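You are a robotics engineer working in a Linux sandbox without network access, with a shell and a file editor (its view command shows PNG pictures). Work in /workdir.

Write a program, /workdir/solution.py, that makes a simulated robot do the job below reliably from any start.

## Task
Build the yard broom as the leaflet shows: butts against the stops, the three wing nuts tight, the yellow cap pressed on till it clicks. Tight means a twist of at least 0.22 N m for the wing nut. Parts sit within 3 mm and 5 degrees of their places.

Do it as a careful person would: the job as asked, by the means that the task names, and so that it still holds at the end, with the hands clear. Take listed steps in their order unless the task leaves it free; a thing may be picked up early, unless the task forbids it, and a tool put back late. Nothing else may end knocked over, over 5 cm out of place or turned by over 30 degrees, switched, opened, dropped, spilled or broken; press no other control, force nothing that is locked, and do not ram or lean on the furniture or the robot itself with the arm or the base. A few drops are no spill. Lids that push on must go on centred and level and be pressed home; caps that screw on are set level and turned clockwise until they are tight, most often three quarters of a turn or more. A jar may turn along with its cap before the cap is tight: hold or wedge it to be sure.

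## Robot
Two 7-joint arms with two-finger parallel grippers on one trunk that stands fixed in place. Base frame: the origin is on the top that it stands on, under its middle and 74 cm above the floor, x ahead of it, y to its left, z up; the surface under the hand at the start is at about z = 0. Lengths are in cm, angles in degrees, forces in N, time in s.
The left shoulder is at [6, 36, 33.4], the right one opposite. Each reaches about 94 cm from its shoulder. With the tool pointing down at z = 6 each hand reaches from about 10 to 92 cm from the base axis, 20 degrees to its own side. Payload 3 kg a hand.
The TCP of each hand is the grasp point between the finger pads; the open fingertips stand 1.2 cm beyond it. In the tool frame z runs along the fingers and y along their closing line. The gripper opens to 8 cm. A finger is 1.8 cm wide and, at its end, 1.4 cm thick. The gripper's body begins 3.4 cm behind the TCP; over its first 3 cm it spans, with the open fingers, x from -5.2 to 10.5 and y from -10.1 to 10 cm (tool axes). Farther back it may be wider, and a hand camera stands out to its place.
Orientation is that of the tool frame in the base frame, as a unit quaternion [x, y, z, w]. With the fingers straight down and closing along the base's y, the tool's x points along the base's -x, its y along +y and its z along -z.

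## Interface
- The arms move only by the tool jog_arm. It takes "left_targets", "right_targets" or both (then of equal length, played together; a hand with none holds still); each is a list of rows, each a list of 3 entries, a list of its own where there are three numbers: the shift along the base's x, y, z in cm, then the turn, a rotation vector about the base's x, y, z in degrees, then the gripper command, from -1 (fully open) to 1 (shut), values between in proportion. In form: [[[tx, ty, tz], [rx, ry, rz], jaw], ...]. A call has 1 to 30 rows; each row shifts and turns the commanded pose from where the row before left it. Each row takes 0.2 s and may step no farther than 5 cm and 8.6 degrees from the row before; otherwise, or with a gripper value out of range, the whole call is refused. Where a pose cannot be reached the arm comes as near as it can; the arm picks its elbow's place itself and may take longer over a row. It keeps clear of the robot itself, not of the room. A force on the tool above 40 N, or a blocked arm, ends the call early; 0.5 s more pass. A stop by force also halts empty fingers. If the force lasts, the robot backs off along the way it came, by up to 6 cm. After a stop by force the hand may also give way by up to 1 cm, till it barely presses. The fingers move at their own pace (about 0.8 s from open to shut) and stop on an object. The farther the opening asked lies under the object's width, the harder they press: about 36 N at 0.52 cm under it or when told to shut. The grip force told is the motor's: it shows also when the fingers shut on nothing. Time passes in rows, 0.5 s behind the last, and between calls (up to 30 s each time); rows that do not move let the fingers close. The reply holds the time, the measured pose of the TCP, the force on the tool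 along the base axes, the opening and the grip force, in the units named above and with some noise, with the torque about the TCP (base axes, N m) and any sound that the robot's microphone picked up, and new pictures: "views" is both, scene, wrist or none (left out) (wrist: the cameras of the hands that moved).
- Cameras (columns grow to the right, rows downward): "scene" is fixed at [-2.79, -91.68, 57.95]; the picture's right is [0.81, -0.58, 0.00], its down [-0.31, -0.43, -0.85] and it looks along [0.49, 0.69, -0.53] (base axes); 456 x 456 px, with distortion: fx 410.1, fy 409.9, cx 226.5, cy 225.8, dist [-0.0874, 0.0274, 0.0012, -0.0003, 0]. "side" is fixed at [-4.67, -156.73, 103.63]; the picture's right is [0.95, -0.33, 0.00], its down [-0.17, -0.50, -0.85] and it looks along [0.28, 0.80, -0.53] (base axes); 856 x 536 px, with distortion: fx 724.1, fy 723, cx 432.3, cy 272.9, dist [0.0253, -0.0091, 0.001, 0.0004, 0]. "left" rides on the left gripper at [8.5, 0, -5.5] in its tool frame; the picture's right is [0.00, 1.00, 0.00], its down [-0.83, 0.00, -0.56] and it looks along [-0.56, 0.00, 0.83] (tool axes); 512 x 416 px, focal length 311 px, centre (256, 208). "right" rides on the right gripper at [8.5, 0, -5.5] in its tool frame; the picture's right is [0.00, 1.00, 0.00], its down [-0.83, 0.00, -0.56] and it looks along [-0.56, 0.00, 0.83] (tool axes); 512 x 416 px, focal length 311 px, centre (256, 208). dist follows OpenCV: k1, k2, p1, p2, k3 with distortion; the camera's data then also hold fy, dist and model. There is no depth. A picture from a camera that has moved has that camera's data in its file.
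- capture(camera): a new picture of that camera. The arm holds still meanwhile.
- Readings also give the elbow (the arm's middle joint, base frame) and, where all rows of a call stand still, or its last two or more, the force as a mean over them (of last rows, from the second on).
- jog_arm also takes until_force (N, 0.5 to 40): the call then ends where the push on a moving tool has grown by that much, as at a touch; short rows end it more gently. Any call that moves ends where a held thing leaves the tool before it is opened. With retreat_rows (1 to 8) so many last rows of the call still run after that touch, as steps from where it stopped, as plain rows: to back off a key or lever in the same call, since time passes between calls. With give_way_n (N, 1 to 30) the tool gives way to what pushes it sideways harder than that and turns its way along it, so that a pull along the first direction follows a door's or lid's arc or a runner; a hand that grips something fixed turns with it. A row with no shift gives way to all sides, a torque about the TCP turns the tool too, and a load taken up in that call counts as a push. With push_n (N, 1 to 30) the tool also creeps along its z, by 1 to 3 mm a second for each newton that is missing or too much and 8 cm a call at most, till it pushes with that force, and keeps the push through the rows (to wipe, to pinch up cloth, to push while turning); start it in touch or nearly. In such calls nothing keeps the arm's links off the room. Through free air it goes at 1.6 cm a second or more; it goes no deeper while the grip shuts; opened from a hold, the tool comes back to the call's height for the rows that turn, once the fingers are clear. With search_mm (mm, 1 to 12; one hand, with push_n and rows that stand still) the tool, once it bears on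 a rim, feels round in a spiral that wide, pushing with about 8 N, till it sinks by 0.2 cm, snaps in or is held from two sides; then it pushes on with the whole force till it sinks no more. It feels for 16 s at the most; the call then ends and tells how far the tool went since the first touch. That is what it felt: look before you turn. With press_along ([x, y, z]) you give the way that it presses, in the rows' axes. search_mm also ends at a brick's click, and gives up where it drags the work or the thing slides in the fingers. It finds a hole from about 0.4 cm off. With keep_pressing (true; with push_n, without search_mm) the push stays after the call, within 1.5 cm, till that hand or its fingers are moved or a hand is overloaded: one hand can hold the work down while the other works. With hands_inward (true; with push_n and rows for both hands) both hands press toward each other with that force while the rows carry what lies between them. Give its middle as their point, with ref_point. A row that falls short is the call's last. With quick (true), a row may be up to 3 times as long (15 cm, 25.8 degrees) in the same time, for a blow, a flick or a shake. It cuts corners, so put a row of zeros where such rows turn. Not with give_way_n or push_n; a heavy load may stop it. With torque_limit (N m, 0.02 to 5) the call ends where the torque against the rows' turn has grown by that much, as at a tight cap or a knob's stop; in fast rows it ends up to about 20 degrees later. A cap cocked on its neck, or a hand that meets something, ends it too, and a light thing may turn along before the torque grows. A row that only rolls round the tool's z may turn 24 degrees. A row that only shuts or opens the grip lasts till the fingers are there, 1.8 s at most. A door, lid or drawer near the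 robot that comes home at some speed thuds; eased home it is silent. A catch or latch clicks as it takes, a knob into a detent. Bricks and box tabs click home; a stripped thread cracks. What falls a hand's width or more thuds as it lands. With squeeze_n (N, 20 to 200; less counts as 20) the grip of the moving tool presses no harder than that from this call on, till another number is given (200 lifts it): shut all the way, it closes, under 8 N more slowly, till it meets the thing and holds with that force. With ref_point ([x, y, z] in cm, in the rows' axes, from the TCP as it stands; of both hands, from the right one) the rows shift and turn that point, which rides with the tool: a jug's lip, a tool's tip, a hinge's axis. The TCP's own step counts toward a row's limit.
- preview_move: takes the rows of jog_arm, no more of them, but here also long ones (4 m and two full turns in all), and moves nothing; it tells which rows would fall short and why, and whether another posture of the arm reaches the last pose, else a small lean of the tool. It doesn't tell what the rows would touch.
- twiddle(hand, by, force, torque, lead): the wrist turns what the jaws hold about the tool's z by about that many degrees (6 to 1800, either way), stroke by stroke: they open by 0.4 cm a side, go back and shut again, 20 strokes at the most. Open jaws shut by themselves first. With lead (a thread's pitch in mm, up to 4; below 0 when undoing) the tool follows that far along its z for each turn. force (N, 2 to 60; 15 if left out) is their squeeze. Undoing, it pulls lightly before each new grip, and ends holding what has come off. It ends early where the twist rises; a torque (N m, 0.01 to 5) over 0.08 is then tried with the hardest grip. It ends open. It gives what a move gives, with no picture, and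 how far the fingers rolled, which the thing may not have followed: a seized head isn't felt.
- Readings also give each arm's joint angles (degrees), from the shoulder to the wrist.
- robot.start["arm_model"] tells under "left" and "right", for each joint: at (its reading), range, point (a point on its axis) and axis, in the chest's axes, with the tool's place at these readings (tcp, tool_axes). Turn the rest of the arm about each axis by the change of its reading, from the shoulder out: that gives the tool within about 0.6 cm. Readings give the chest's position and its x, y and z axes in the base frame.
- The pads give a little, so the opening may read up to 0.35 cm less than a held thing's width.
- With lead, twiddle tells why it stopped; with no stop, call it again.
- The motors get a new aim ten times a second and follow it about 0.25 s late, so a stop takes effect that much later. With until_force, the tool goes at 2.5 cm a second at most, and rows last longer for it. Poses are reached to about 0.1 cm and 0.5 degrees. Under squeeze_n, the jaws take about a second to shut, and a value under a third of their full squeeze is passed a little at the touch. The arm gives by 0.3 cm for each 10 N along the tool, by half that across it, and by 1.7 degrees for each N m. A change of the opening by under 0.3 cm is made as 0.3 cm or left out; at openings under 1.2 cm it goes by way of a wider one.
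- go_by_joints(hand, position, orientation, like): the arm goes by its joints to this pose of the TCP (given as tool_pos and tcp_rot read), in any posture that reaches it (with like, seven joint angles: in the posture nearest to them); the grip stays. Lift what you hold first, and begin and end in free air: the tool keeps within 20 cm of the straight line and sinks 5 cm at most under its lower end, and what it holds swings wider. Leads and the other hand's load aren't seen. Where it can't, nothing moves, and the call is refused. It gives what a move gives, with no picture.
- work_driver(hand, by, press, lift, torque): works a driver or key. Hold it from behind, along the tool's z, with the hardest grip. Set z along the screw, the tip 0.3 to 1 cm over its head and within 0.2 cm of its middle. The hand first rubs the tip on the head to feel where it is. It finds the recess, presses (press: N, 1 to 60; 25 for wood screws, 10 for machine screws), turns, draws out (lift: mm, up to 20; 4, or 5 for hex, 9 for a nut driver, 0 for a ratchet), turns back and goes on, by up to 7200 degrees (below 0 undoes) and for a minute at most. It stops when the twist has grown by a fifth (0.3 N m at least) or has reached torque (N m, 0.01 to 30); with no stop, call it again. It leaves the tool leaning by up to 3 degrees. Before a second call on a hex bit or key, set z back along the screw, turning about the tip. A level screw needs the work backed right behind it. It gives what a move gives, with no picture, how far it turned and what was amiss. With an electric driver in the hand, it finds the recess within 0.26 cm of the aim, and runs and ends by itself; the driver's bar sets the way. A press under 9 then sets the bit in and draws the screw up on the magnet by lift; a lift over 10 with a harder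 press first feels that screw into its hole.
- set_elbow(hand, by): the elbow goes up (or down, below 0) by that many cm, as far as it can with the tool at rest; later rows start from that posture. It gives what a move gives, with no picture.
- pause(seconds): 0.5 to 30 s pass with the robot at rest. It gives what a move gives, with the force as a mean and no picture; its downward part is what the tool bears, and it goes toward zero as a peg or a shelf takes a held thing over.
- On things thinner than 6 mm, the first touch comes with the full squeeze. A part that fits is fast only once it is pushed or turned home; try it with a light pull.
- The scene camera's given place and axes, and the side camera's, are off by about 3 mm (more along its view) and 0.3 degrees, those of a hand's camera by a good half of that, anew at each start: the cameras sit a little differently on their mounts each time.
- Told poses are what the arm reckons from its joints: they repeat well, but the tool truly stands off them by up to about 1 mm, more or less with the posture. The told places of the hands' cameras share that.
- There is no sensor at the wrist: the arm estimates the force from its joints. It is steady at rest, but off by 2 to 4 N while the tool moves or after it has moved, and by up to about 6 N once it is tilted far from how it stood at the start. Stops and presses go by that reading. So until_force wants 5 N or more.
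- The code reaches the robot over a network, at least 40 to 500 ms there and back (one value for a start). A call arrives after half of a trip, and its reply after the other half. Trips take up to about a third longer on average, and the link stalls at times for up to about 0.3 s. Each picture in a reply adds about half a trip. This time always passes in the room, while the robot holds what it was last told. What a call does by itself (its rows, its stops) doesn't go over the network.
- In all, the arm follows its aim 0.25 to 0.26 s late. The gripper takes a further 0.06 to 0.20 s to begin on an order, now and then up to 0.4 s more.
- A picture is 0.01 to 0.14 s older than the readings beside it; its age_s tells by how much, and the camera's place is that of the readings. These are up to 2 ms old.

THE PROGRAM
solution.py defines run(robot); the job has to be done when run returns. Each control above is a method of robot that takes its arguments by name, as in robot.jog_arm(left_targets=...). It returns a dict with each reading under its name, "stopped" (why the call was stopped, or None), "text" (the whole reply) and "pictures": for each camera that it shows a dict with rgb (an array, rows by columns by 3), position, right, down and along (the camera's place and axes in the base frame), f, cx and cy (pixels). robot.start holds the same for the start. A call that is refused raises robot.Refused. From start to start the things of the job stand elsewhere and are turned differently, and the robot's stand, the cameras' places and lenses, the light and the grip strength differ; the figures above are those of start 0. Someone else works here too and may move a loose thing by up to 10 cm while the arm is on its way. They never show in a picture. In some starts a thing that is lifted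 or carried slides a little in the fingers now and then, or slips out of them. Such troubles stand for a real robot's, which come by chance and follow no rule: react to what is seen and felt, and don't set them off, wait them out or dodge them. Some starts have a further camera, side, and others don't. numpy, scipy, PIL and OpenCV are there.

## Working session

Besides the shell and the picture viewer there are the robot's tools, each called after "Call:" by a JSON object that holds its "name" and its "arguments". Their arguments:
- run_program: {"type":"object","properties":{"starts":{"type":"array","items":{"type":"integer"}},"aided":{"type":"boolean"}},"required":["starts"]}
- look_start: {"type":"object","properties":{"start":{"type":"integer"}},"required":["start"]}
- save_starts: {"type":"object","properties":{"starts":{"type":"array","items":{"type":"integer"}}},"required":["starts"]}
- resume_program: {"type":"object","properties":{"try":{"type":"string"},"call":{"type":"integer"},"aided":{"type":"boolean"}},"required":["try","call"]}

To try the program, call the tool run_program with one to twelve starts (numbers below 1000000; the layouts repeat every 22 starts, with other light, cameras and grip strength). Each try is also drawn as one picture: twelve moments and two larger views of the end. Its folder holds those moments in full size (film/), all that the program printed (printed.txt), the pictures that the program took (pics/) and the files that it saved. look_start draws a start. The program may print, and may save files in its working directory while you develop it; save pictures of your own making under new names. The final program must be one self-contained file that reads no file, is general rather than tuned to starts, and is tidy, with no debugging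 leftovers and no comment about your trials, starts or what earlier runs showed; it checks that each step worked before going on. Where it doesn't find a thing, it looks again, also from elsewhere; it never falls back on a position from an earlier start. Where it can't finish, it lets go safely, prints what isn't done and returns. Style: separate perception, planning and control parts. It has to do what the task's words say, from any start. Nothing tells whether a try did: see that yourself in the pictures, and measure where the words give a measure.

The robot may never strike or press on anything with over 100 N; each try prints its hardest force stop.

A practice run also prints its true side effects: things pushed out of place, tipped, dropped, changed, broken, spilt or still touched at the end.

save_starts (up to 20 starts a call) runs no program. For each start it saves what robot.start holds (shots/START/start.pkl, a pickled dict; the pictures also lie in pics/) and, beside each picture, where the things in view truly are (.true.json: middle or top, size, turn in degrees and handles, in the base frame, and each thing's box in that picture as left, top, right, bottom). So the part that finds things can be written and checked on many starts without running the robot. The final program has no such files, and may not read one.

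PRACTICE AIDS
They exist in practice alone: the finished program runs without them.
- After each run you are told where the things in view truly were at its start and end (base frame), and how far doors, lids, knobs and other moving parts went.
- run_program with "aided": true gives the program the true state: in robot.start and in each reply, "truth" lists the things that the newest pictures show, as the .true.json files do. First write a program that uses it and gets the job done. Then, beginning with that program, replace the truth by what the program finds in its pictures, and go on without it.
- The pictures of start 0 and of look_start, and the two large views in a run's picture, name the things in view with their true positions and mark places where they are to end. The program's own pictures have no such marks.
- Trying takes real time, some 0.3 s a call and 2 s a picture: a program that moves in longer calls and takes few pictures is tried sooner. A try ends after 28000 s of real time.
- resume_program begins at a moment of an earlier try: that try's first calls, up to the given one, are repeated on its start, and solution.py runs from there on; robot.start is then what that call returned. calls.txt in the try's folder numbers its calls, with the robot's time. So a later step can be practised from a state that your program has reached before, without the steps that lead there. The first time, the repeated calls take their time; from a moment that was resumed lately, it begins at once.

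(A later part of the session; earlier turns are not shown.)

```bash
cd /workdir && cat src/p70*.py
```

```text
# ======================================================================================
# The job
# ======================================================================================

# Half turns that bring a started nut near its washer, and the twists (N m) of the rounds of tightening.
RUN_DOWN, TWISTS = 9, (0.45, 0.6, 0.6, 0.6)


class Job(Handler):
    """The steps of the leaflet."""

    def __init__(self, robot):
        super().__init__(robot)
        self.butts_home = self.tight = False

    def take_stock(self):
        """Find the fixtures and all the parts."""
        shop, views = self.shop, []
        left, right = (hand.tool.p[1] for hand in self.hands)
        for shift in (0, -5, 4):
            views += self.survey(survey_tour(left, right, shift))
            trays, leaflets, bundles = find_trays(views), find_leaflets(views), find_bundles(views)
            if trays and leaflets and len(bundles) > 4:
                break
        else:
            raise Trouble("the work place is not to be recognised")
        shop.furnish(trays[0], leaflets[0], find_wall(views, trays[0].p[1] + 35),
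                     np.median([pose(BUNDLE_LENGTH * EX)[1] for pose in bundles]))
        shop.parts += [Thing(WASHER, trays[0] @ Pose(rest)) for rest in WASHERS_ON_TRAY]
        for kind, count, _ in sorted(STEPS, key=lambda step: step[0] is NUT):
            for pose in itertools.islice(self.sightings(kind, views, []) if kind is not WASHER else (), count):
                shop.parts.append(Thing(kind, pose))
        for kind, count, _ in STEPS:
            while len(shop.all(kind)) < count:
                shop.parts.append(Thing(kind, self.search(kind, trays[0].p)))
        for t in shop.parts + shop.fixtures: log('stock', t.kind.name, fp(t.pose))
        dump_shop(shop)
        shop.choose_site()

    def place_shell(self, way):
        self.transfer(way)
        shell = way.thing
        off = self.shop.site.inv() @ shell.pose
        if np.linalg.norm(off.p) > 1.0 or abs(off.yaw) > 3.0:
            raise Trouble("the shell is not where the broom is to be built")
        shell.seat = way.seat
        self.shop.set_site(shell.pose)

    def butt_gaps(self, hand):
        """How far each bundle in the shell is from its stop. One that two looks miss in its groove counts as lost."""
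        astray, gaps = self.shop.fitted(BUNDLE), {}
        for x, height in ((-2.5, 22), (-5, 19)):
            view = self.look_down(self.shop.site(x * EX), height, hand)
            self.sight_broom(view)
            gaps.update({bundle: butt_gap(bundle.pose, view) for bundle in astray})
            log('SEATS', [None if o is None else round(float(o), 2) for o in gaps.values()])
            astray = [bundle for bundle in astray if gaps[bundle] is None]
            if not astray:
                return list(gaps.values())
        for bundle in astray:
            bundle.lost = True
        raise Trouble("a bundle does not lie in its groove")

    def lay_bundle(self, way):
        """Drop a bundle into its groove, a little short of the stop; the fingers stay above its neighbours."""
        hand = self.take(way)
        release = way.target @ Pose((0.5, 0, 0.95), turn(-3 * EY))
        self.bring(hand, raised(hand.placing(release), 5))
        self.check_load(hand)
        hand.move(raised(hand.placing(release), 1.5))
        hand.settle(raised(hand.placing(release), 1.5))
        hand.sink(hand.placing(release)[2], step=0.5)
        self.leave(hand, way, hand.width + 0.9)
        self.butts_home = False
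        self.butt_gaps(hand)

    def leave(self, hand, way, opening):
        """Let a thing go in its seat."""
        hand.open(opening)
        way.thing.seat, way.thing.pose = way.seat, self.shop.site @ way.seat
        hand.withdraw()

    def close_gaps(self):
        """Slide the shell under the bundles till all the butts are against the stops."""
        shell = self.shop.one(SHELL)
        arm, grasp = min(self.shop.picks(shell, shell.pose, without=self.shop.fitted(BUNDLE)), key=lambda p: p[1].cost)
        hand = self.hand(arm)
        for _ in range(3):
            gap = max(self.butt_gaps(hand))
            if gap < 0.15:
                self.butts_home = True
                return
            self.reach_for(hand, shell, grasp)
            start = hand.tool.p
            hand.feel(-(gap + 0.3) * shell.pose.R[:, 0], 15, 0.2)
            hand.open(grasp.opening)
            self.shop.set_site(shell.pose.shifted((hand.tool.p - start) * (1, 1, 0)))
            hand.withdraw()
        raise Trouble("the butts do not come up to the stops")

    def thread(self, way):
        """Put the bar, the handle or the cover on its studs."""
        shop, thing, seat, hand = self.shop, way.thing, way.seat, self.hand(way.arm)
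        studs = {BAR.name: STUDS[:2], HANDLE.name: STUDS[2:], COVER.name: STUDS}[thing.kind.name]
        rise = STUD_TOP - lowest(moved(seat, balls(thing.kind.solids)))
        holes = seat.inv()(studs + (STUD_TOP - rise) * EZ)
        hand.opening = 8.0
        self.bring(hand, raised(way.arm.stance(way.target @ way.grasp.tool), rise + 4))
        self.sight_broom(hand.look())
        self.take(way)

        def over(height):
            return hand.placing((shop.site @ seat).shifted(height * EZ))

        self.bring(hand, over(rise + 2.0))
        self.check_load(hand)
        for _ in range(4):
            hand.move(over(rise + 0.5))
            self.check_load(hand)
            hand.settle(over(rise + 0.35), 0.045, hand.held(holes))
            if not hand.sink(over(rise - 1.0)[2], step=0.15) and self.check_load(hand) < 1.5:
                break
            hand.move(raised(hand.stance, 2.0))
        else:
            raise Trouble(f"the {thing.kind.name} does not go on its studs")
        hand.sink(over(0)[2], step=0.2)
        log('seated', (shop.site.inv() @ thing.pose).p)
        self.leave(hand, way, hand.width + 1.0)
        if not self.refit(thing, hand.look()):
            log('NOT SEEN')
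        log('off', fp((shop.site @ seat).inv() @ thing.pose))
        shop.set_site(shop.site)

    def sight_stud(self, hand, seat, yaw):
        """Where a stud stands, as this hand sees it from straight above, and that view. Its washer marks it best."""
        shop = self.shop
        self.bring_to_any(hand, [backed(np.r_[shop.site(seat.p)[:2], STUD_TOP, yaw + spin, 0, 0], 6.0, -6.3)
                                 for spin in (0, -45, 45, -90, -135, -180)])
        view = hand.look()
        self.sight_broom(view)
        ringed = all(np.linalg.norm(free.p - seat.p) > 1.0 for free in shop.free_seats(WASHER))
        point = shop.site(seat.p) if ringed else np.r_[shop.site(seat.p)[:2], STUD_TOP]
        fit = fit_from_above(ring_shape if ringed else stud_shape, point, view)
        log('stud', fit.pose.p - point, round(fit.share, 2), round(fit.ends, 2))
        return (fit.pose.p if fit.share > 0.55 else point)[:2], view

    def start_on_stud(self, way, yaw):
        """Take a washer or a nut, and slip it over the end of its stud."""
        hand, underside = self.take(way), way.thing.kind.solids[0].low[2]
        for _ in range(3):
            spot, _ = self.sight_stud(hand, way.seat, yaw)

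            def over(height):
                axes = turn(wrap(yaw - hand.stance[3]) * EZ) @ rests_level(0)(hand.load.pose).R
                return hand.placing(Pose((*spot, STUD_TOP - underside + height), axes))

            hand.move(raised(over(1.0), 2.0), over(1.0))
            self.check_load(hand)
            hand.settle(over(0.3), 0.04, [hand.held.p])
            hand.sink(over(-0.9)[2], 7.0, 0.1)
            if hand.tool.p[2] > over(-0.5)[2]:
                hand.jog([hand.row()] * 2, push_n=5, search_mm=3)
            log('depth', hand.tool.p[2] - over(0)[2])
            if hand.tool.p[2] < over(-0.5)[2]:
                return hand
            hand.move(raised(hand.stance, 1.5))
        raise Trouble(f"the {way.thing.kind.name} does not go on its stud")

    def fit_washer(self, way):
        hand = self.start_on_stud(way, way.arm.stance(way.target @ way.grasp.tool)[3])
        self.leave(hand, way, way.grasp.opening)
        fit = fit_pose(ring_shape, way.thing.pose, [hand.look()], (0.2, 0.2, 0.1, 0, 0, 0))
        log('ring', fit.pose.p - way.thing.pose.p, fit.share)
        if fit.share < 0.4 or np.linalg.norm(fit.pose.p - way.thing.pose.p) > 0.5:
            way.thing.lost = True
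            raise Trouble("the washer does not lie on its stud")

    def grip_nut(self, hand, stance):
        """Shut the fingers on the boss of a nut that is on its stud."""
        hand.move(stance)
        hand.settle(stance, 0.08)
        hand.shut()
        if not hand.grips(2 * BOSS_RADIUS):
            raise Trouble("the fingers missed the wing nut on its stud")

    def swing_back(self, hand, stance):
        """Let the nut go, and take it again half a turn back."""
        hand.opening, hand.load = WING_CLEARANCE, None
        hand.jog([hand.row()] + [hand.row(spin=22.5 * EZ)] * 8)
        self.grip_nut(hand, np.r_[stance[:3], hand.stance[3], 0, 0])

    def fit_nut(self, way):
        """Run a nut down till just over its washer. Tightened before the others are down, it would tip the cover."""
        hand, nut = self.start_on_stud(way, way.arm.mid_yaw(way.target.p) + 90), way.thing
        hand.roll(-180, 15, push_n=5)
        nut.seat, stance = way.seat, np.r_[nut.pose.p[:2], way.seat.p[2] + NUT_GRIP]
        log('nut starts at', nut.pose.p[2])
        for _ in range(RUN_DOWN):
            self.swing_back(hand, stance)
            if hand.roll(-180, 15, torque_limit=0.35):
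                break
        self.leave(hand, way, WING_CLEARANCE)

    def steady(self, kind):
        """Take hold of the broom by its handle or its cover."""
        arm, grasp = self.shop.steadying(kind)
        self.reach_for(self.hand(arm), self.shop.one(kind), grasp)
        if kind is COVER:
            self.shop.set_site(rests_level(0)(self.shop.one(COVER).pose))
        self.together = True
        return self.hand(arm)

    def turn_tight(self, hand, nut, twist):
        """Turn a nut till it resists with this twist; tell how far the hand turned for that."""
        middle, hand.opening = hand.arm.mid_yaw(nut.pose.p), WING_CLEARANCE
        spot, view = self.sight_stud(hand, nut.seat, middle + 45)
        yaw = middle + 60 + wrap(wing_yaw((*spot, nut.seat.p[2]), view) - middle - 60, 180)
        stance = np.r_[spot, nut.seat.p[2] + NUT_GRIP, yaw, 0, 0]
        self.travel(hand, raised(stance, LIFT + 1), [stance])
        self.grip_nut(hand, stance)
        for strokes in range(2 * RUN_DOWN):
            if hand.roll(middle - 90 - hand.stance[3], 7, torque_limit=twist):
                break
            self.swing_back(hand, stance)
        else:
            raise Trouble("a wing nut does not grow tight")
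        log('tight after', strokes, yaw - hand.stance[3], hand.moment, hand.width)
        turned = yaw - hand.stance[3] + 180 * strokes
        hand.open(WING_CLEARANCE)
        hand.withdraw()
        return turned

    def tighten(self):
        """Go round the nuts till none gives, the other hand's fingers either side of the handle lest the broom turn.

        The fingers slip round a tight nut by some 35 degrees, till they meet its wings.
        """
        fork = self.steady(HANDLE)
        fork.open(fork.width + 0.4)
        for twist in TWISTS:
            turned = max([self.turn_tight(self.other(fork), nut, twist) for nut in self.shop.fitted(NUT)])
            if twist > TWISTS[0] and turned < 70:
                self.tight = True
                return self.free_hands()
        raise Trouble("the wing nuts do not stay tight")

    def sight_spigot(self, view):
        handle = self.shop.one(HANDLE)
        fit = fit_spigot(handle.pose, view)
        log('spigot', fp(handle.pose @ Pose(HANDLE_LENGTH * EX)), '->', fp(fit.pose @ Pose(HANDLE_LENGTH * EX)), round(fit.share, 2), round(fit.ends, 2))
        if fit.share > 0.4:
            handle.pose = fit.pose
        return fit.share > 0.4

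    def before_spigot(self, hand, distance, height=0.0):
        """The stance that holds the load in line with the handle, its mouth this far from the handle's end."""
        handle = self.shop.one(HANDLE).pose
        axes = tool_pose((0, 0, 0), handle.yaw).R @ hand.held.R
        axes = turn(np.degrees(np.cross(axes[:, 0], handle.R[:, 0]))) @ axes
        return hand.placing(Pose(handle((HANDLE_LENGTH + distance) * EX) + height * EZ, axes))

    def line_up(self, hand):
        """Bring the mouth of the load just before the handle's end, both being seen in one picture."""
        handle, gap = self.shop.one(HANDLE), 0.6
        hand.move(self.before_spigot(hand, 1.2, 3.5))
        self.sight_spigot(hand.look())
        self.check_load(hand)
        for _ in range(3):
            hand.settle(self.before_spigot(hand, gap, 0.6), 0.06, [hand.held.p])
            hand.sink(self.before_spigot(hand, gap)[2])
            self.sight_spigot(hand.look())
            self.check_load(hand)
            log('mouth', fp(handle.pose.inv() @ hand.load.pose))
            if np.linalg.norm(handle.pose.inv()(hand.load.pose.p)[1:]) < 0.08:
                break

    def push_on(self, way):
        """Push the grip or the cap onto the handle while the other hand holds the head."""
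        shop, thing, handle = self.shop, way.thing, self.shop.one(HANDLE)
        hand = self.take(way)
        self.bring(hand, self.before_spigot(hand, 1.2, 4.0))
        self.together = True
        self.steady(COVER)
        home = thing.kind.seats[0].p[0] - HANDLE.seats[0].p[0]

        def left():
            return handle.pose.inv()(thing.pose.p)[0] - home

        for attempt in range(3):
            self.line_up(hand)
            axis, start = -handle.pose.R[:, 0], left()
            if hand.feel(1.5 * axis, 8.0, 0.1):
                log('blocked', start - left(), hand.reply['text'][-300:]); hand.look()
            if left() > start - 1.0:
                hand.jog([hand.row()] * 2, push_n=12, search_mm=3, press_along=list(map(float, axis)))
                log('searched', start - left(), hand.reply['text'][-400:]); hand.look()
            if left() < start - 1.0:
                break
            hand.move(hand.stance + np.r_[-2.0 * axis, 0, 0, 0])
        else:
            raise Trouble("does not start")
        for force in (10, 18, 26, 34):
            hand.feel((left() + 1.0) * axis, force, 0.45 if thing.kind is GRIP else 0.1)
            log('pushed', force, left(), hand.force, self.other(hand).force, hand.reply['text'][-200:])
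            self.check_load(hand)
            log('left', left())
        self.leave(hand, way, way.grasp.opening)
        self.refit(thing, hand.look())
        self.free_hands()
        view = self.look_down(handle.pose(30 * EX), 17, hand)
        self.sight_spigot(view)
        self.refit(thing, view)
        log('end', fp(handle.pose.inv() @ thing.pose))

    def advance(self):
        """Do the next thing that the job calls for."""
        shop = self.shop
        if not shop.site:
            return self.take_stock()
        if not shop.loose(BUNDLE) and not self.butts_home:
            return self.close_gaps()
        if not shop.loose(NUT) and not self.tight:
            return self.tighten()
        way = shop.next_move()
        log('NEXT', way.thing.kind.name, way.arm.side, 'IN' if way.seat else 'aside', way.arm.stance(way.thing.pose @ way.grasp.tool), way.arm.stance(way.target @ way.grasp.tool), fp(way.target))
        fit = {SHELL.name: self.place_shell, BUNDLE.name: self.lay_bundle, WASHER.name: self.fit_washer,
               NUT.name: self.fit_nut, GRIP.name: self.push_on, CAP.name: self.push_on}.get(way.thing.kind.name, self.thread)
        return fit(way) if way.seat else self.transfer(way)

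    def progress(self):
        return sum(bool(thing.seat) for thing in self.shop.parts) + bool(self.shop.site) + self.butts_home + self.tight

    def undone(self):
        """What remains to be done, in words."""
        counts = [(count - len(self.shop.fitted(kind)), kind.name) for kind, count, _ in STEPS]
        return ([f"{count} {name} to fit" for count, name in counts if count]
                + ["butts to bring to the stops"] * (not self.butts_home) + ["wing nuts to tighten"] * (not self.tight))

    def work(self, until=lambda: False):
        """Go on till the job is done, setting things right after each trouble. Give up where nothing comes of that."""
        best, steps, troubles, troubled = 0, 0, 0, False
        while self.undone() and not until():
            try:
                if troubled:
                    self.recover()
                troubled = False
                self.advance()
            except (Trouble, self.robot.Refused) as trouble:
                log('TROUBLE', trouble); traceback.print_exc(file=_log)
                troubled, troubles = True, troubles + 1
                if troubles >= MOST_TROUBLES:
                    raise Trouble(str(trouble))
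            steps += 1
            if self.progress() > best:
                best, steps, troubles = self.progress(), 0, 0
                checkpoint(self)
            elif steps > MOST_MOVES / 2:
                raise Trouble("moving things about leads nowhere")
```

```bash
cd /workdir && cat build.py dev/hooks.py dev/x2.py dev/full.py dev/ed.py dev/lg.sh tmp/p2.py tmp/q.py dev/tl.py; ls runs | tail -40
```

```text
import glob,sys
parts=sorted(glob.glob('/workdir/src/p*.py'))
code=''.join(open(p).read() for p in parts)
open('/workdir/dev/prog.py','w').write(code)
if len(sys.argv)>1:
    extra='' if sys.argv[1]=='final' else open('/workdir/dev/hooks.py').read()+''.join(open(f'/workdir/dev/{a}').read() for a in sys.argv[1:] if a!='dbg')
    open('/workdir/solution.py','w').write(code+extra)


# ---------------- dev hooks (not in the final program) ----------------
import sys, pickle, time, os, traceback
np.set_printoptions(precision=2, suppress=True, linewidth=220)
_log = open('log.txt', 'w', buffering=1)
_out = sys.stdout
def log(*a): print(*a, file=_log)
def fp(p): return f'({p.p[0]:.2f},{p.p[1]:.2f},{p.p[2]:.2f} y{p.yaw:.1f} t{np.degrees(np.arcsin(np.clip(p.R[2,0],-1,1))):.1f},{np.degrees(np.arcsin(np.clip(p.R[2,1],-1,1))):.1f})'
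def swivel(r, h):
    sh = np.array([6, 36 if h == 'left' else -36, 33.4]); z = Rotation.from_quat(r[h + '_tcp_rot']).as_matrix()[:, 2]
    hub = np.array(r[h + '_tool_pos']) - 20.7 * z - sh
    return float(np.cross(EZ, unit(hub * (1, 1, 0))) @ (np.array(r[h + '_elbow']) - sh))
class Spy:
    def __init__(s, robot, n0=0): s.r = robot; s.n = n0; s.start = robot.start; s.Refused = robot.Refused
    def __getattr__(s, name):
        f = getattr(s.r, name)
        def call(**kw):
            r = f(**kw); s.n += 1; s.last = r
            hs = [h for h in ('left', 'right') if h + '_targets' in kw or kw.get('hand') == h]
            opts = {k: v for k, v in kw.items() if not k.endswith('_targets')}
            if name == 'preview_move':
                short = [r.get(h + ' hand would fall short') for h in hs]
                if any(short): log(f'  #{s.n} preview', hs, str(short)[:160])
                return r
            t = ''
            for h in hs:
                q = Rotation.from_matrix(Rotation.from_quat(r[h + '_tcp_rot']).as_matrix() * (-1, 1, -1)).as_euler('ZYX', degrees=True) * (1, -1, 1)
                t += f" {h[0].upper()}{len(kw.get(h + '_targets', []))} {np.array(r[h + '_tool_pos'])} {np.round(q, 1)} F{np.array(r[h + '_wrist_force'])} Mz{r[h + '_moment'][2]} w{r[h + '_width']} e{swivel(r, h):.0f}"
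            extra = {k: v for k, v in r.items() if not k.startswith(('left', 'right', 'chest')) and k not in ('text', 'clock', 'pictures', 'stopped', 'truth')}
            log(f"  #{s.n} {r['clock']:.1f}{'' if name == 'jog_arm' else ' ' + name}{t}", opts or '', r['stopped'] or '', extra or '')
            return r
        return call
_views = []
_look = Hand.look
def _spy_look(self):
    v = _look(self); v.n = self.robot.n
    P = dict(self.reply['pictures'][self.side]); P['rgb'] = np.asarray(P['rgb'], np.uint8)
    P.update(hand=self.side, width=self.width, offset=(self.camera.offset.p, self.camera.offset.R), gains=self.camera.gains, truth=self.reply.get('truth'))
    if SAVE_VIEWS: pickle.dump(P, open(f'v{v.n:04d}.pkl', 'wb'))
    return v
SAVE_VIEWS = True
Hand.look = _spy_look
KINDS = {k.name: k for k in list(globals().values()) if isinstance(k, Kind)}
class _P(pickle.Pickler):
    def persistent_id(s, o):
        if isinstance(o, Kind): return ('kind', o.name)
        if isinstance(o, Spy): return ('robot',)
        if isinstance(o, type) and o.__name__ in globals() and globals()[o.__name__] is o and o.__module__ == Pose.__module__: return ('class', o.__name__)
def save_state(job, name):
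    rep = {h: h.reply for h in job.hands}
    for h in job.hands: h.reply = None
    _P(open(f'ck_{name}.pkl', 'wb')).dump(job)
    for h in job.hands: h.reply = rep[h]
    log(f'== checkpoint {name} at call {job.hands[0].robot.n}')
    open('ck.txt', 'a').write(f'{name} {job.hands[0].robot.n}\n')
def load_state(robot, run, name):
    n = [int(l.split()[1]) for l in open(f'/workdir/runs/{run}/ck.txt') if l.split()[0] == name][-1]
    spy = Spy(robot, n)
    class U(pickle.Unpickler):
        def persistent_load(s, pid): return KINDS[pid[1]] if pid[0] == 'kind' else spy if pid[0] == 'robot' else globals()[pid[1]]
    job = U(open(f'/workdir/runs/{run}/ck_{name}.pkl', 'rb')).load()
    for h in job.hands: h.read(robot.start)
    return job
_survey = Handler.survey
def _spy_survey(self, tour):
    pics = []; _pic = Hand.picture
    def pic(h):
        P = _pic(h); Q = dict(P); Q['rgb'] = np.asarray(Q['rgb'], np.uint8); Q.update(hand=h.side, width=h.width); pics.append(Q); return P
    Hand.picture = pic
    try: return _survey(self, tour)
    finally:
        Hand.picture = _pic
        k0 = len([f for f in os.listdir('.') if f.startswith('sv')])
        for k, Q in enumerate(pics): pickle.dump(Q, open(f'sv{k0 + k}.pkl', 'wb'))
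Handler.survey = _spy_survey
def dump_shop(w, name='shop.pkl'):
    pickle.dump(([(t.kind.name, t.pose.p, t.pose.R) for t in w.parts], [(t.kind.name, t.pose.p, t.pose.R) for t in w.fixtures]), open(name, 'wb'))
def checkpoint(job):
    save_state(job, f'p{job.progress():g}'); log('cpu', round(time.process_time()))
def guarded(job, **kw):
    try: job.work(**kw); print('done' if not job.undone() else 'paused')
    except Exception:
        traceback.print_exc(file=_log); print('FAILED', traceback.format_exc()[-250:]); save_state(job, 'fail')
def run(robot):
    job = Job(Spy(robot)); shop = job.shop
    guarded(job, until=lambda: shop.site and not shop.loose(WASHER))
    if not shop.site or shop.loose(WASHER): return
    NUT.seats[:] = NUT.seats[12:]; STEPS[6] = (NUT, 1, TAIL_ROOM)
    guarded(job, until=lambda: shop.fitted(NUT))
    if not shop.fitted(NUT): return
    other = NUT._replace(name='wing nut ')
    KINDS[other.name] = other
    for t in shop.loose(NUT):
        t.kind = other; shop.parts.remove(t); shop.fixtures.append(t)
    guarded(job)
def run(robot):
    job = Job(Spy(robot))
    def ready():
        w = job.shop
        return job.tight and all(not is_upright(t.pose, 0) for t in w.all(GRIP) + w.all(CAP))
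    guarded(job, until=lambda: job.tight)
    if job.tight:
        try:
            for _ in range(6):
                way = job.shop.next_move()
                if way.seat: break
                job.transfer(way)
        except Exception: traceback.print_exc(file=_log)
        save_state(job, 'tight')
def sub(path, old, new):
    path='/workdir/src/'+[f for f in __import__('os').listdir('/workdir/src') if f.startswith(path)][0]
    s=open(path).read()
    assert s.count(old)==1, (path, s.count(old), old[:60])
    open(path,'w').write(s.replace(old,new))
def cut(path, a, b, new):
    path='/workdir/src/'+[f for f in __import__('os').listdir('/workdir/src') if f.startswith(path)][0]
    s=open(path).read()
    assert s.count(a)==1, (path, s.count(a), a)
    i=s.index(a); j=s.index(b,i+1) if b else len(s)
    open(path,'w').write(s[:i]+new+s[j:])
#!/bin/bash
# lg.sh RUN START FROM TO [width]
sed -n "$3,$4p" /workdir/runs/$1*_start$2/log.txt | grep -v '^    \|\^\^\|~~\|^  File\|^Traceback\|^<run_path' | sed "s/{'views': 'wrist'}/V/; s/{'hand'.*//; s/{'until_force': \([0-9.]*\)}/U\1/; s/  */ /g; s/; another posture of the arm reaches the last pose/;AP/; s/the arm would meet/meet/" | sed "s/ {'hardest.*//; s/ {'stops so far.*//" | cut -c1-${5:-150}
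import sys; sys.path.insert(0,'/workdir/dev')
from tl import *
buf=[]
def log(*a):
    if a[0]=='   ': buf.append(a[1][:4]+a[2][0].upper()+('' if isinstance(a[3],str) else '>%.0f,%.0f'%tuple(a[3])))
    else:
        t=' '.join(b for b in buf if '>' in b or VERB>400); print('  ',*a,'|',t[-VERB:],flush=True); buf.clear()
prog.log=log; prog.fp=lambda p:f'({p.p[0]:.0f},{p.p[1]:.0f},{p.yaw:.0f})'
import os
VERB=int(os.environ.get('VERB',150))
KINDS={k.name:k for k in vars(prog).values() if isinstance(k,Kind)}
S0=pickle.load(open('/workdir/shots/0/start.pkl','rb'))
EXTRA={12:[lying_nut((60.5,10,.7),40),Pose.flat(50.3,-3,.8,0)],15:[Pose((43.31,27.72,.7),lying_nut((0,0,0),139.7-90).R)]}
def shop(s,run=None):
    d=run or sorted(glob.glob(f'/workdir/runs/02[234]_start{s}/shop.pkl'))[-1]
    parts,fx=pickle.load(open(d,'rb'))
    w=Workshop([Arm(h,S0['arm_model'][h],S0['chest position']) for h in('left','right')])
    w.parts=[Thing(KINDS[n],Pose(p,R)) for n,p,R in parts]; w.fixtures=[Thing(KINDS[n],Pose(p,R)) for n,p,R in fx]
    wall=w.all(WALL)[-1].pose.p[1]
    for arm,other in zip(w.arms,w.arms[::-1]):
        arm.cramped,arm.parking=wall-arm.shoulder[1]<42,w.parking_stance(arm); w.barriers[other]=arm.barrier(arm.parking)
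    if not run:
        if s==18: w.parts=[t for t in w.parts if not(t.kind is NUT and t.pose.p[0]<25)]+[Thing(NUT,Pose((61.46,47.02,.7),lying_nut((0,0,0),-44.5+90).R))]
        if s==13: [t for t in w.all(NUT) if abs(t.pose.p[1]-24.6)<.5][0].pose.p[2]=1.5
        w.parts+=[Thing(NUT,p) for p in EXTRA.get(s,[])]
    return w
def plan(s):
    w=shop(s); t=time.time(); print('start',s,'tray',prog.fp(w.one(TRAY).pose))
    try: w.choose_site()
    except Trouble as e: print('  FAIL',e,round(time.time()-t)); return
    print('  ->',prog.fp(w.site),round(time.time()-t),flush=True)
if __name__=='__main__':
    for s in sys.argv[1:]: plan(int(s))
import sys; sys.path.insert(0,'/workdir/dev')
from refits import *

G=prog.good; seen=[]
prog.good=lambda fits,s:(seen.__setitem__(slice(None),fits),G(fits,s))[1]
def rep(name,views,truth):
    r=find_grips(views); tm=truth(5.5*EX)
    fs=[(np.linalg.norm((ft.pose(5.5*EX)-tm))<1.2,ft.share,ft.ends,grip_contrast(ft.pose,views)) for ft in seen if ft.share>.35]
    t=max([x[1:] for x in fs if x[0]],default=None); o=max([x[1:] for x in fs if not x[0]],default=None)
    fm=lambda x:'-' if x is None else '%.2f/%.2f/%.2f'%x
    print(name,'OK' if r and np.linalg.norm(r[0](5.5*EX)-tm)<1.2 else 'BAD',fm(t),fm(o),end=' | ',flush=True)
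mode=sys.argv[1]
if mode=='s':
  for d in sorted(glob.glob('runs/02[234]_*')+glob.glob('runs/036_*')):
    m=re.search(rf'stock grip {P}',open(d+'/log.txt').read())
    if m: rep(d[-2:],survey_views(d[5:]),pp(m.groups()))
else:
  rep("16",[V("039_start16",246)],Pose((14.9,69.5,1.47),turn(30*EZ)))
  rep('16b',[V('039_start16',249)],seen[int(np.argmax([x.share for x in seen]))].pose)
  for run,n,a,b,sh in ():
    if not is_upright(b,0) and sh>.5 and b.p[2]<1.55: rep(run[-2:],[V(run,n)],b)
if mode!='s':
  for d in sorted(glob.glob('runs/03[689]*')):
    n=None
    for l in open(d+'/log.txt'):
        if "'views': 'wrist'" in l: n=int(l.split()[0][1:])
        m=re.match(rf'found grip {P}',l)
        if m: rep(d[-2:],[V(d[5:],n)],pp(m.groups()))
import sys; sys.path.insert(0,'/workdir/dev')
from prog import *
import prog, pickle, glob, time
from vis import L, mont
np.set_printoptions(precision=3,suppress=True,linewidth=200)
def draw(view,items,sc=1,box=None,gain=1.0):
    im=np.clip(view.rgb*gain,0,255).astype(np.uint8)
    im[view.clear==0]//=2
    if sc!=1: im=cv2.resize(im,None,fx=sc,fy=sc,interpolation=cv2.INTER_CUBIC)
    for k,(shape,pose) in enumerate(items):
        pts=gather(shape(pose.inv()(view.eye.p)))[0]
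        for u,v in view.project(pose(pts)):
            if abs(u)<3000 and abs(v)<3000:
                if sc>1: cv2.circle(im,(int((u+.5)*sc),int((v+.5)*sc)),1,[(255,0,0),(0,255,0),(255,0,255)][k%3],-1)
                elif 0<=u<511 and 0<=v<415: im[int(v+.5),int(u+.5)]=[(255,0,0),(0,255,0),(255,0,255)][k%3]
    if box is not None:
        b=[max(int(x*sc),0) for x in box]; im=im[b[1]:b[3],b[0]:b[2]]
    return im
def around(view,p,r): 
    u,v=view.project(p); u=np.clip(u,r,512-r); v=np.clip(v,r,416-r); return (u-r,v-r,u+r,v+r)
def survey_views(run):
    Ps=[L(run,f'sv{k}') for k in range(8)]; cams={h:Camera() for h in('left','right')}
    for h in cams: calibrate(cams[h],[P for P in Ps if P['hand']==h],8.0)
    return [View(P,cams[P['hand']],8.0) for P in Ps]
RUNS=[f'005_start{s}' for s in (1,2,3,6,7,10,12,16)]
f=lambda p:f'({p.p[0]:.2f},{p.p[1]:.2f},{p.p[2]:.2f} y{p.yaw:.1f} t{np.degrees(np.arcsin(p.R[2,0])):.1f},{np.degrees(np.arcsin(np.clip(p.R[2,1],-1,1))):.1f})'
_c={}
def closeup(name,run='004_start0'):
    P=L(run,name); h=P['hand']
    if (run,h) not in _c:
        c=Camera(); calibrate(c,[pickle.load(open(f'/workdir/shots/{run.split("start")[1]}/start.pkl','rb'))['pictures'][h]],8.0); _c[run,h]=c
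    return View(P,_c[run,h],P['width'])
def V(run,n):
    run=sorted(glob.glob(f'/workdir/runs/{run}*'))[0]; P=pickle.load(open(f'{run}/v{n:04d}.pkl','rb'))
    c=Camera(); c.offset=Pose(*P['offset']); c.gains=P['gains']; v=View(P,c,P['width']); v.truth=P.get('truth'); return v
def raw(v,gain=1.0): return np.clip(v.rgb*gain,0,255).astype(np.uint8)
024_start16
024_start17
024_start18
024_start19
024_start20
024_start21
025_start1
026_start2
027_start2
028_start2
029_start2
030_start2
031_start2
032_start2
033_start12
033_start2
033_start3
033_start7
034_start3
034_start4
035_start3
036_start22
036_start23
036_start24
036_start25
036_start26
036_start27
036_start28
036_start29
036_start30
036_start31
036_start32
036_start33
037_start22
038_start10
038_start2
038_start3
038_start7
039_start1
039_start16
```

```bash
cd /workdir && grep -h -A0 "NOT SEEN" runs/03[36]*/log.txt | wc -l; grep -h -B1 "^off" runs/03[36]*/log.txt | grep -v '^--' | paste - - | awk '{print $2, $(NF-5), $(NF-4), $(NF-2), $(NF-1), $NF}' | sort | awk '{printf "%s | ", $0; if (NR%3==0) print ""}'; echo; grep -h "^seated" runs/03[36]*/log.txt | tr -d 'seatd' | tr '\n' ' ' | cut -c1-900
```

```text
0
clamp 0.91 173 (-0.01,0.03,0.09 y-0.0 t0.0,0.1) | clamp 0.92 173 (-0.07,0.04,0.10 y-0.0 t-0.0,0.2) | clamp 0.92 173 (0.04,-0.02,-0.10 y-0.1 t-0.0,0.1) | 
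clamp 0.94 173 (-0.02,0.03,0.09 y-0.1 t-0.0,-0.1) | clamp 0.94 173 (-0.07,0.02,0.03 y-0.1 t0.0,-0.3) | clamp 0.95 171 (-0.02,0.00,0.12 y0.1 t-0.0,-0.0) | 
clamp 0.95 173 (-0.01,-0.06,-0.08 y0.1 t-0.0,-0.2) | clamp 0.95 173 (-0.05,0.06,0.05 y0.1 t0.0,-0.2) | clamp 0.96 171 (-0.05,-0.06,-0.02 y-0.1 t0.0,-0.2) | 
clamp 0.96 173 (0.04,-0.05,-0.07 y-0.0 t0.0,-0.0) | cover 0.67 110 (0.07,-0.19,0.04 y0.1 t0.6,0.2) | cover 0.7 111 (-0.03,-0.05,-0.03 y0.2 t1.0,-0.1) | 
cover 0.72 111 (0.09,-0.09,0.04 y0.2 t0.9,0.0) | cover 0.73 111 (0.06,-0.20,0.07 y0.2 t0.7,0.2) | cover 0.75 111 (0.09,-0.12,0.07 y-0.0 t1.0,0.0) | 
cover 0.77 110 (-0.00,0.15,0.06 y0.2 t0.6,-0.5) | cover 0.78 113 (0.04,-0.06,0.05 y-0.2 t1.0,0.1) | cover 0.79 112 (0.03,0.10,0.05 y-0.4 t0.7,0.0) | 
cover 0.82 110 (0.10,0.01,0.09 y-0.0 t1.1,-0.0) | cover 0.82 111 (-0.02,-0.06,0.02 y0.1 t0.9,-0.1) | handle 0.51 144 (0.15,-0.02,-0.22 y0.2 t-0.5,0.1) | 
handle 0.54 134 (0.21,-0.04,-0.23 y0.6 t0.2,0.0) | handle 0.56 144 (0.23,-0.04,-0.21 y0.4 t-0.5,0.0) | handle 0.56 144 (0.29,-0.02,-0.34 y0.1 t0.3,-0.0) | 
handle 0.57 139 (0.05,-0.05,-0.33 y0.3 t0.2,-0.0) | handle 0.6 136 (0.25,0.06,-0.21 y-0.2 t0.0,0.1) | handle 0.61 142 (0.15,0.04,-0.47 y-0.2 t0.0,0.0) | 
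handle 0.66 140 (-0.05,-0.04,-0.37 y0.1 t-0.5,-0.0) | handle 0.66 144 (0.21,0.04,-0.33 y-0.2 t-0.6,0.0) | handle 0.72 138 (0.03,-0.02,-0.44 y0.2 t-0.2,0.0) | 

 [-3.96  0.    2.89]  [ 1.03 -0.04  1.66]  [ 0.07 -0.    2.82]  [-3.95  0.03  2.96]  [ 1.03 -0.02  1.72]  [-0.04 -0.07  2.84]  [-3.97 -0.11  3.17]  [ 1.11 -0.03  1.78]  [ 0.02 -0.06  2.84]  [-4.   -0.03  3.28]  [ 0.99 -0.06  1.74]  [-0.07 -0.12  2.76]  [-4.03  0.03  2.77]  [ 1.05 -0.04  1.7 ]  [-0.03  0.15  2.78]  [-4.01  0.06  3.32]  [ 1.09 -0.01  1.71]  [0.08 0.02 2.9 ]  [-4.   -0.04  3.11]  [ 1.07 -0.01  1.78]  [ 0.05 -0.13  2.78]  [-3.92  0.05  3.08]  [1.04 0.06 1.75]  [ 0.06 -0.06  2.88]  [-3.94  0.03  3.26]  [ 1.08 -0.02  1.7 ]  [ 0.02 -0.06  2.86]  [-3.92 -0.03  3.16]  [1.04 0.05 1.83]  [-0.01  0.    2.83] 
```

```bash
cd /workdir && grep -h "^spigot\|^mouth\|^blocked\|^searched\|^pushed\|^left\|^end" runs/03[5-7]*/log.txt | cut -c1-170 | head -40
```

```text
spigot (40.09,49.66,1.65 y91.6 t0.0,0.0) -> (40.13,49.51,1.60 y91.5 t-0.1,-0.0) 0.71 28
spigot (40.13,49.51,1.60 y91.5 t-0.1,-0.0) -> (40.11,49.51,1.55 y91.6 t-0.2,0.0) 0.9 42
mouth (33.60,-0.02,0.01 y-0.1 t1.4,0.0)
pushed 10 -0.22912193714219597 [-0.2  1.2  2.2] [-1.5  0.1  0.5] ]
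left -0.4688465111339326
pushed 18 -0.709401581351365 [-0.2 11.   0.7] [-1.5  0.1  0.5] 
left joints allow a turn about the tool's z of: [340.0, -90.0]
left -0.6983723433506555
pushed 26 -0.8473868886240865 [-1.5 16.6  2.2] [-1.5  0.1  0.5] llow a turn about the tool's z of: [350.0, -90.0]
left -0.9258457745319433
pushed 34 -0.966218415716348 [-1.7 17.2  0.5] [-1.5  0.1  0.5] 
left joints allow a turn about the tool's z of: [350.0, -90.0]
left -0.9767258446522433
spigot (40.11,49.51,1.55 y91.6 t-0.2,0.0) -> (40.01,49.32,1.55 y91.7 t-0.2,0.0) 0.88 42
end (19.99,0.05,0.14 y-0.4 t-0.1,-0.0)
spigot (40.35,49.42,1.65 y91.3 t0.0,0.0) -> (40.55,49.54,1.56 y91.0 t-0.2,-0.0) 0.53 34
spigot (40.55,49.54,1.56 y91.0 t-0.2,-0.0) -> (40.59,49.58,1.51 y90.9 t-0.2,-0.0) 0.88 42
mouth (33.59,0.08,0.06 y-0.2 t1.4,-0.1)
spigot (40.59,49.58,1.51 y90.9 t-0.2,-0.0) -> (40.59,49.57,1.48 y90.9 t-0.3,-0.0) 0.86 42
mouth (33.56,-0.08,0.10 y0.4 t1.4,-0.2)
spigot (40.59,49.57,1.48 y90.9 t-0.3,-0.0) -> (40.60,49.54,1.49 y90.9 t-0.3,-0.0) 0.78 40
mouth (33.66,0.01,0.11 y-0.2 t1.2,0.1)
pushed 10 -0.26303546105677356 [3.7 1.2 1.1] [ 2.1 -0.3  0.1] ]
left -0.22083259586765536
pushed 18 -0.5816237746612174 [ 2.7 14.3  1.5] [ 2.1 -0.3  0.1] ]
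left joints allow a turn about the tool's z of: [340.0, -90.0]
left -0.6112756811355737
pushed 26 -0.8712623490451818 [ 2.3 19.5  1.2] [ 2.1 -0.3  0.1] ]
left joints allow a turn about the tool's z of: [340.0, -90.0]
left -0.7815329072409227
pushed 34 -0.8414296461981792 [ 1.9 21.5  2. ] [ 2.1 -0.3  0.1] joints allow a turn about the tool's z of: [340.0, -90.0]
left -0.8667045113747776
spigot (40.60,49.54,1.49 y90.9 t-0.3,-0.0) -> (40.54,49.31,1.55 y91.0 t-0.2,-0.0) 0.88 42
end (19.97,-0.16,0.26 y0.6 t0.1,-0.0)
spigot (40.43,49.10,1.65 y91.3 t0.0,0.0) -> (40.56,49.14,1.57 y91.1 t-0.1,-0.0) 0.71 42
spigot (40.56,49.14,1.57 y91.1 t-0.1,-0.0) -> (40.52,50.19,1.57 y91.1 t-0.1,-0.0) 0.45 31
spigot (40.44,49.10,1.65 y91.3 t0.0,0.0) -> (40.55,49.15,1.58 y91.1 t-0.1,-0.0) 0.71 42
spigot (40.55,49.15,1.58 y91.1 t-0.1,-0.0) -> (40.58,50.31,1.55 y91.0 t-0.2,-0.0) 0.41 29
spigot (40.38,49.07,1.65 y91.4 t0.0,0.0) -> (40.50,49.13,1.59 y91.1 t-0.1,-0.0) 0.71 42
spigot (40.50,49.13,1.59 y91.1 t-0.1,-0.0) -> (40.49,50.35,1.54 y91.1 t-0.2,-0.0) 0.43 42
```

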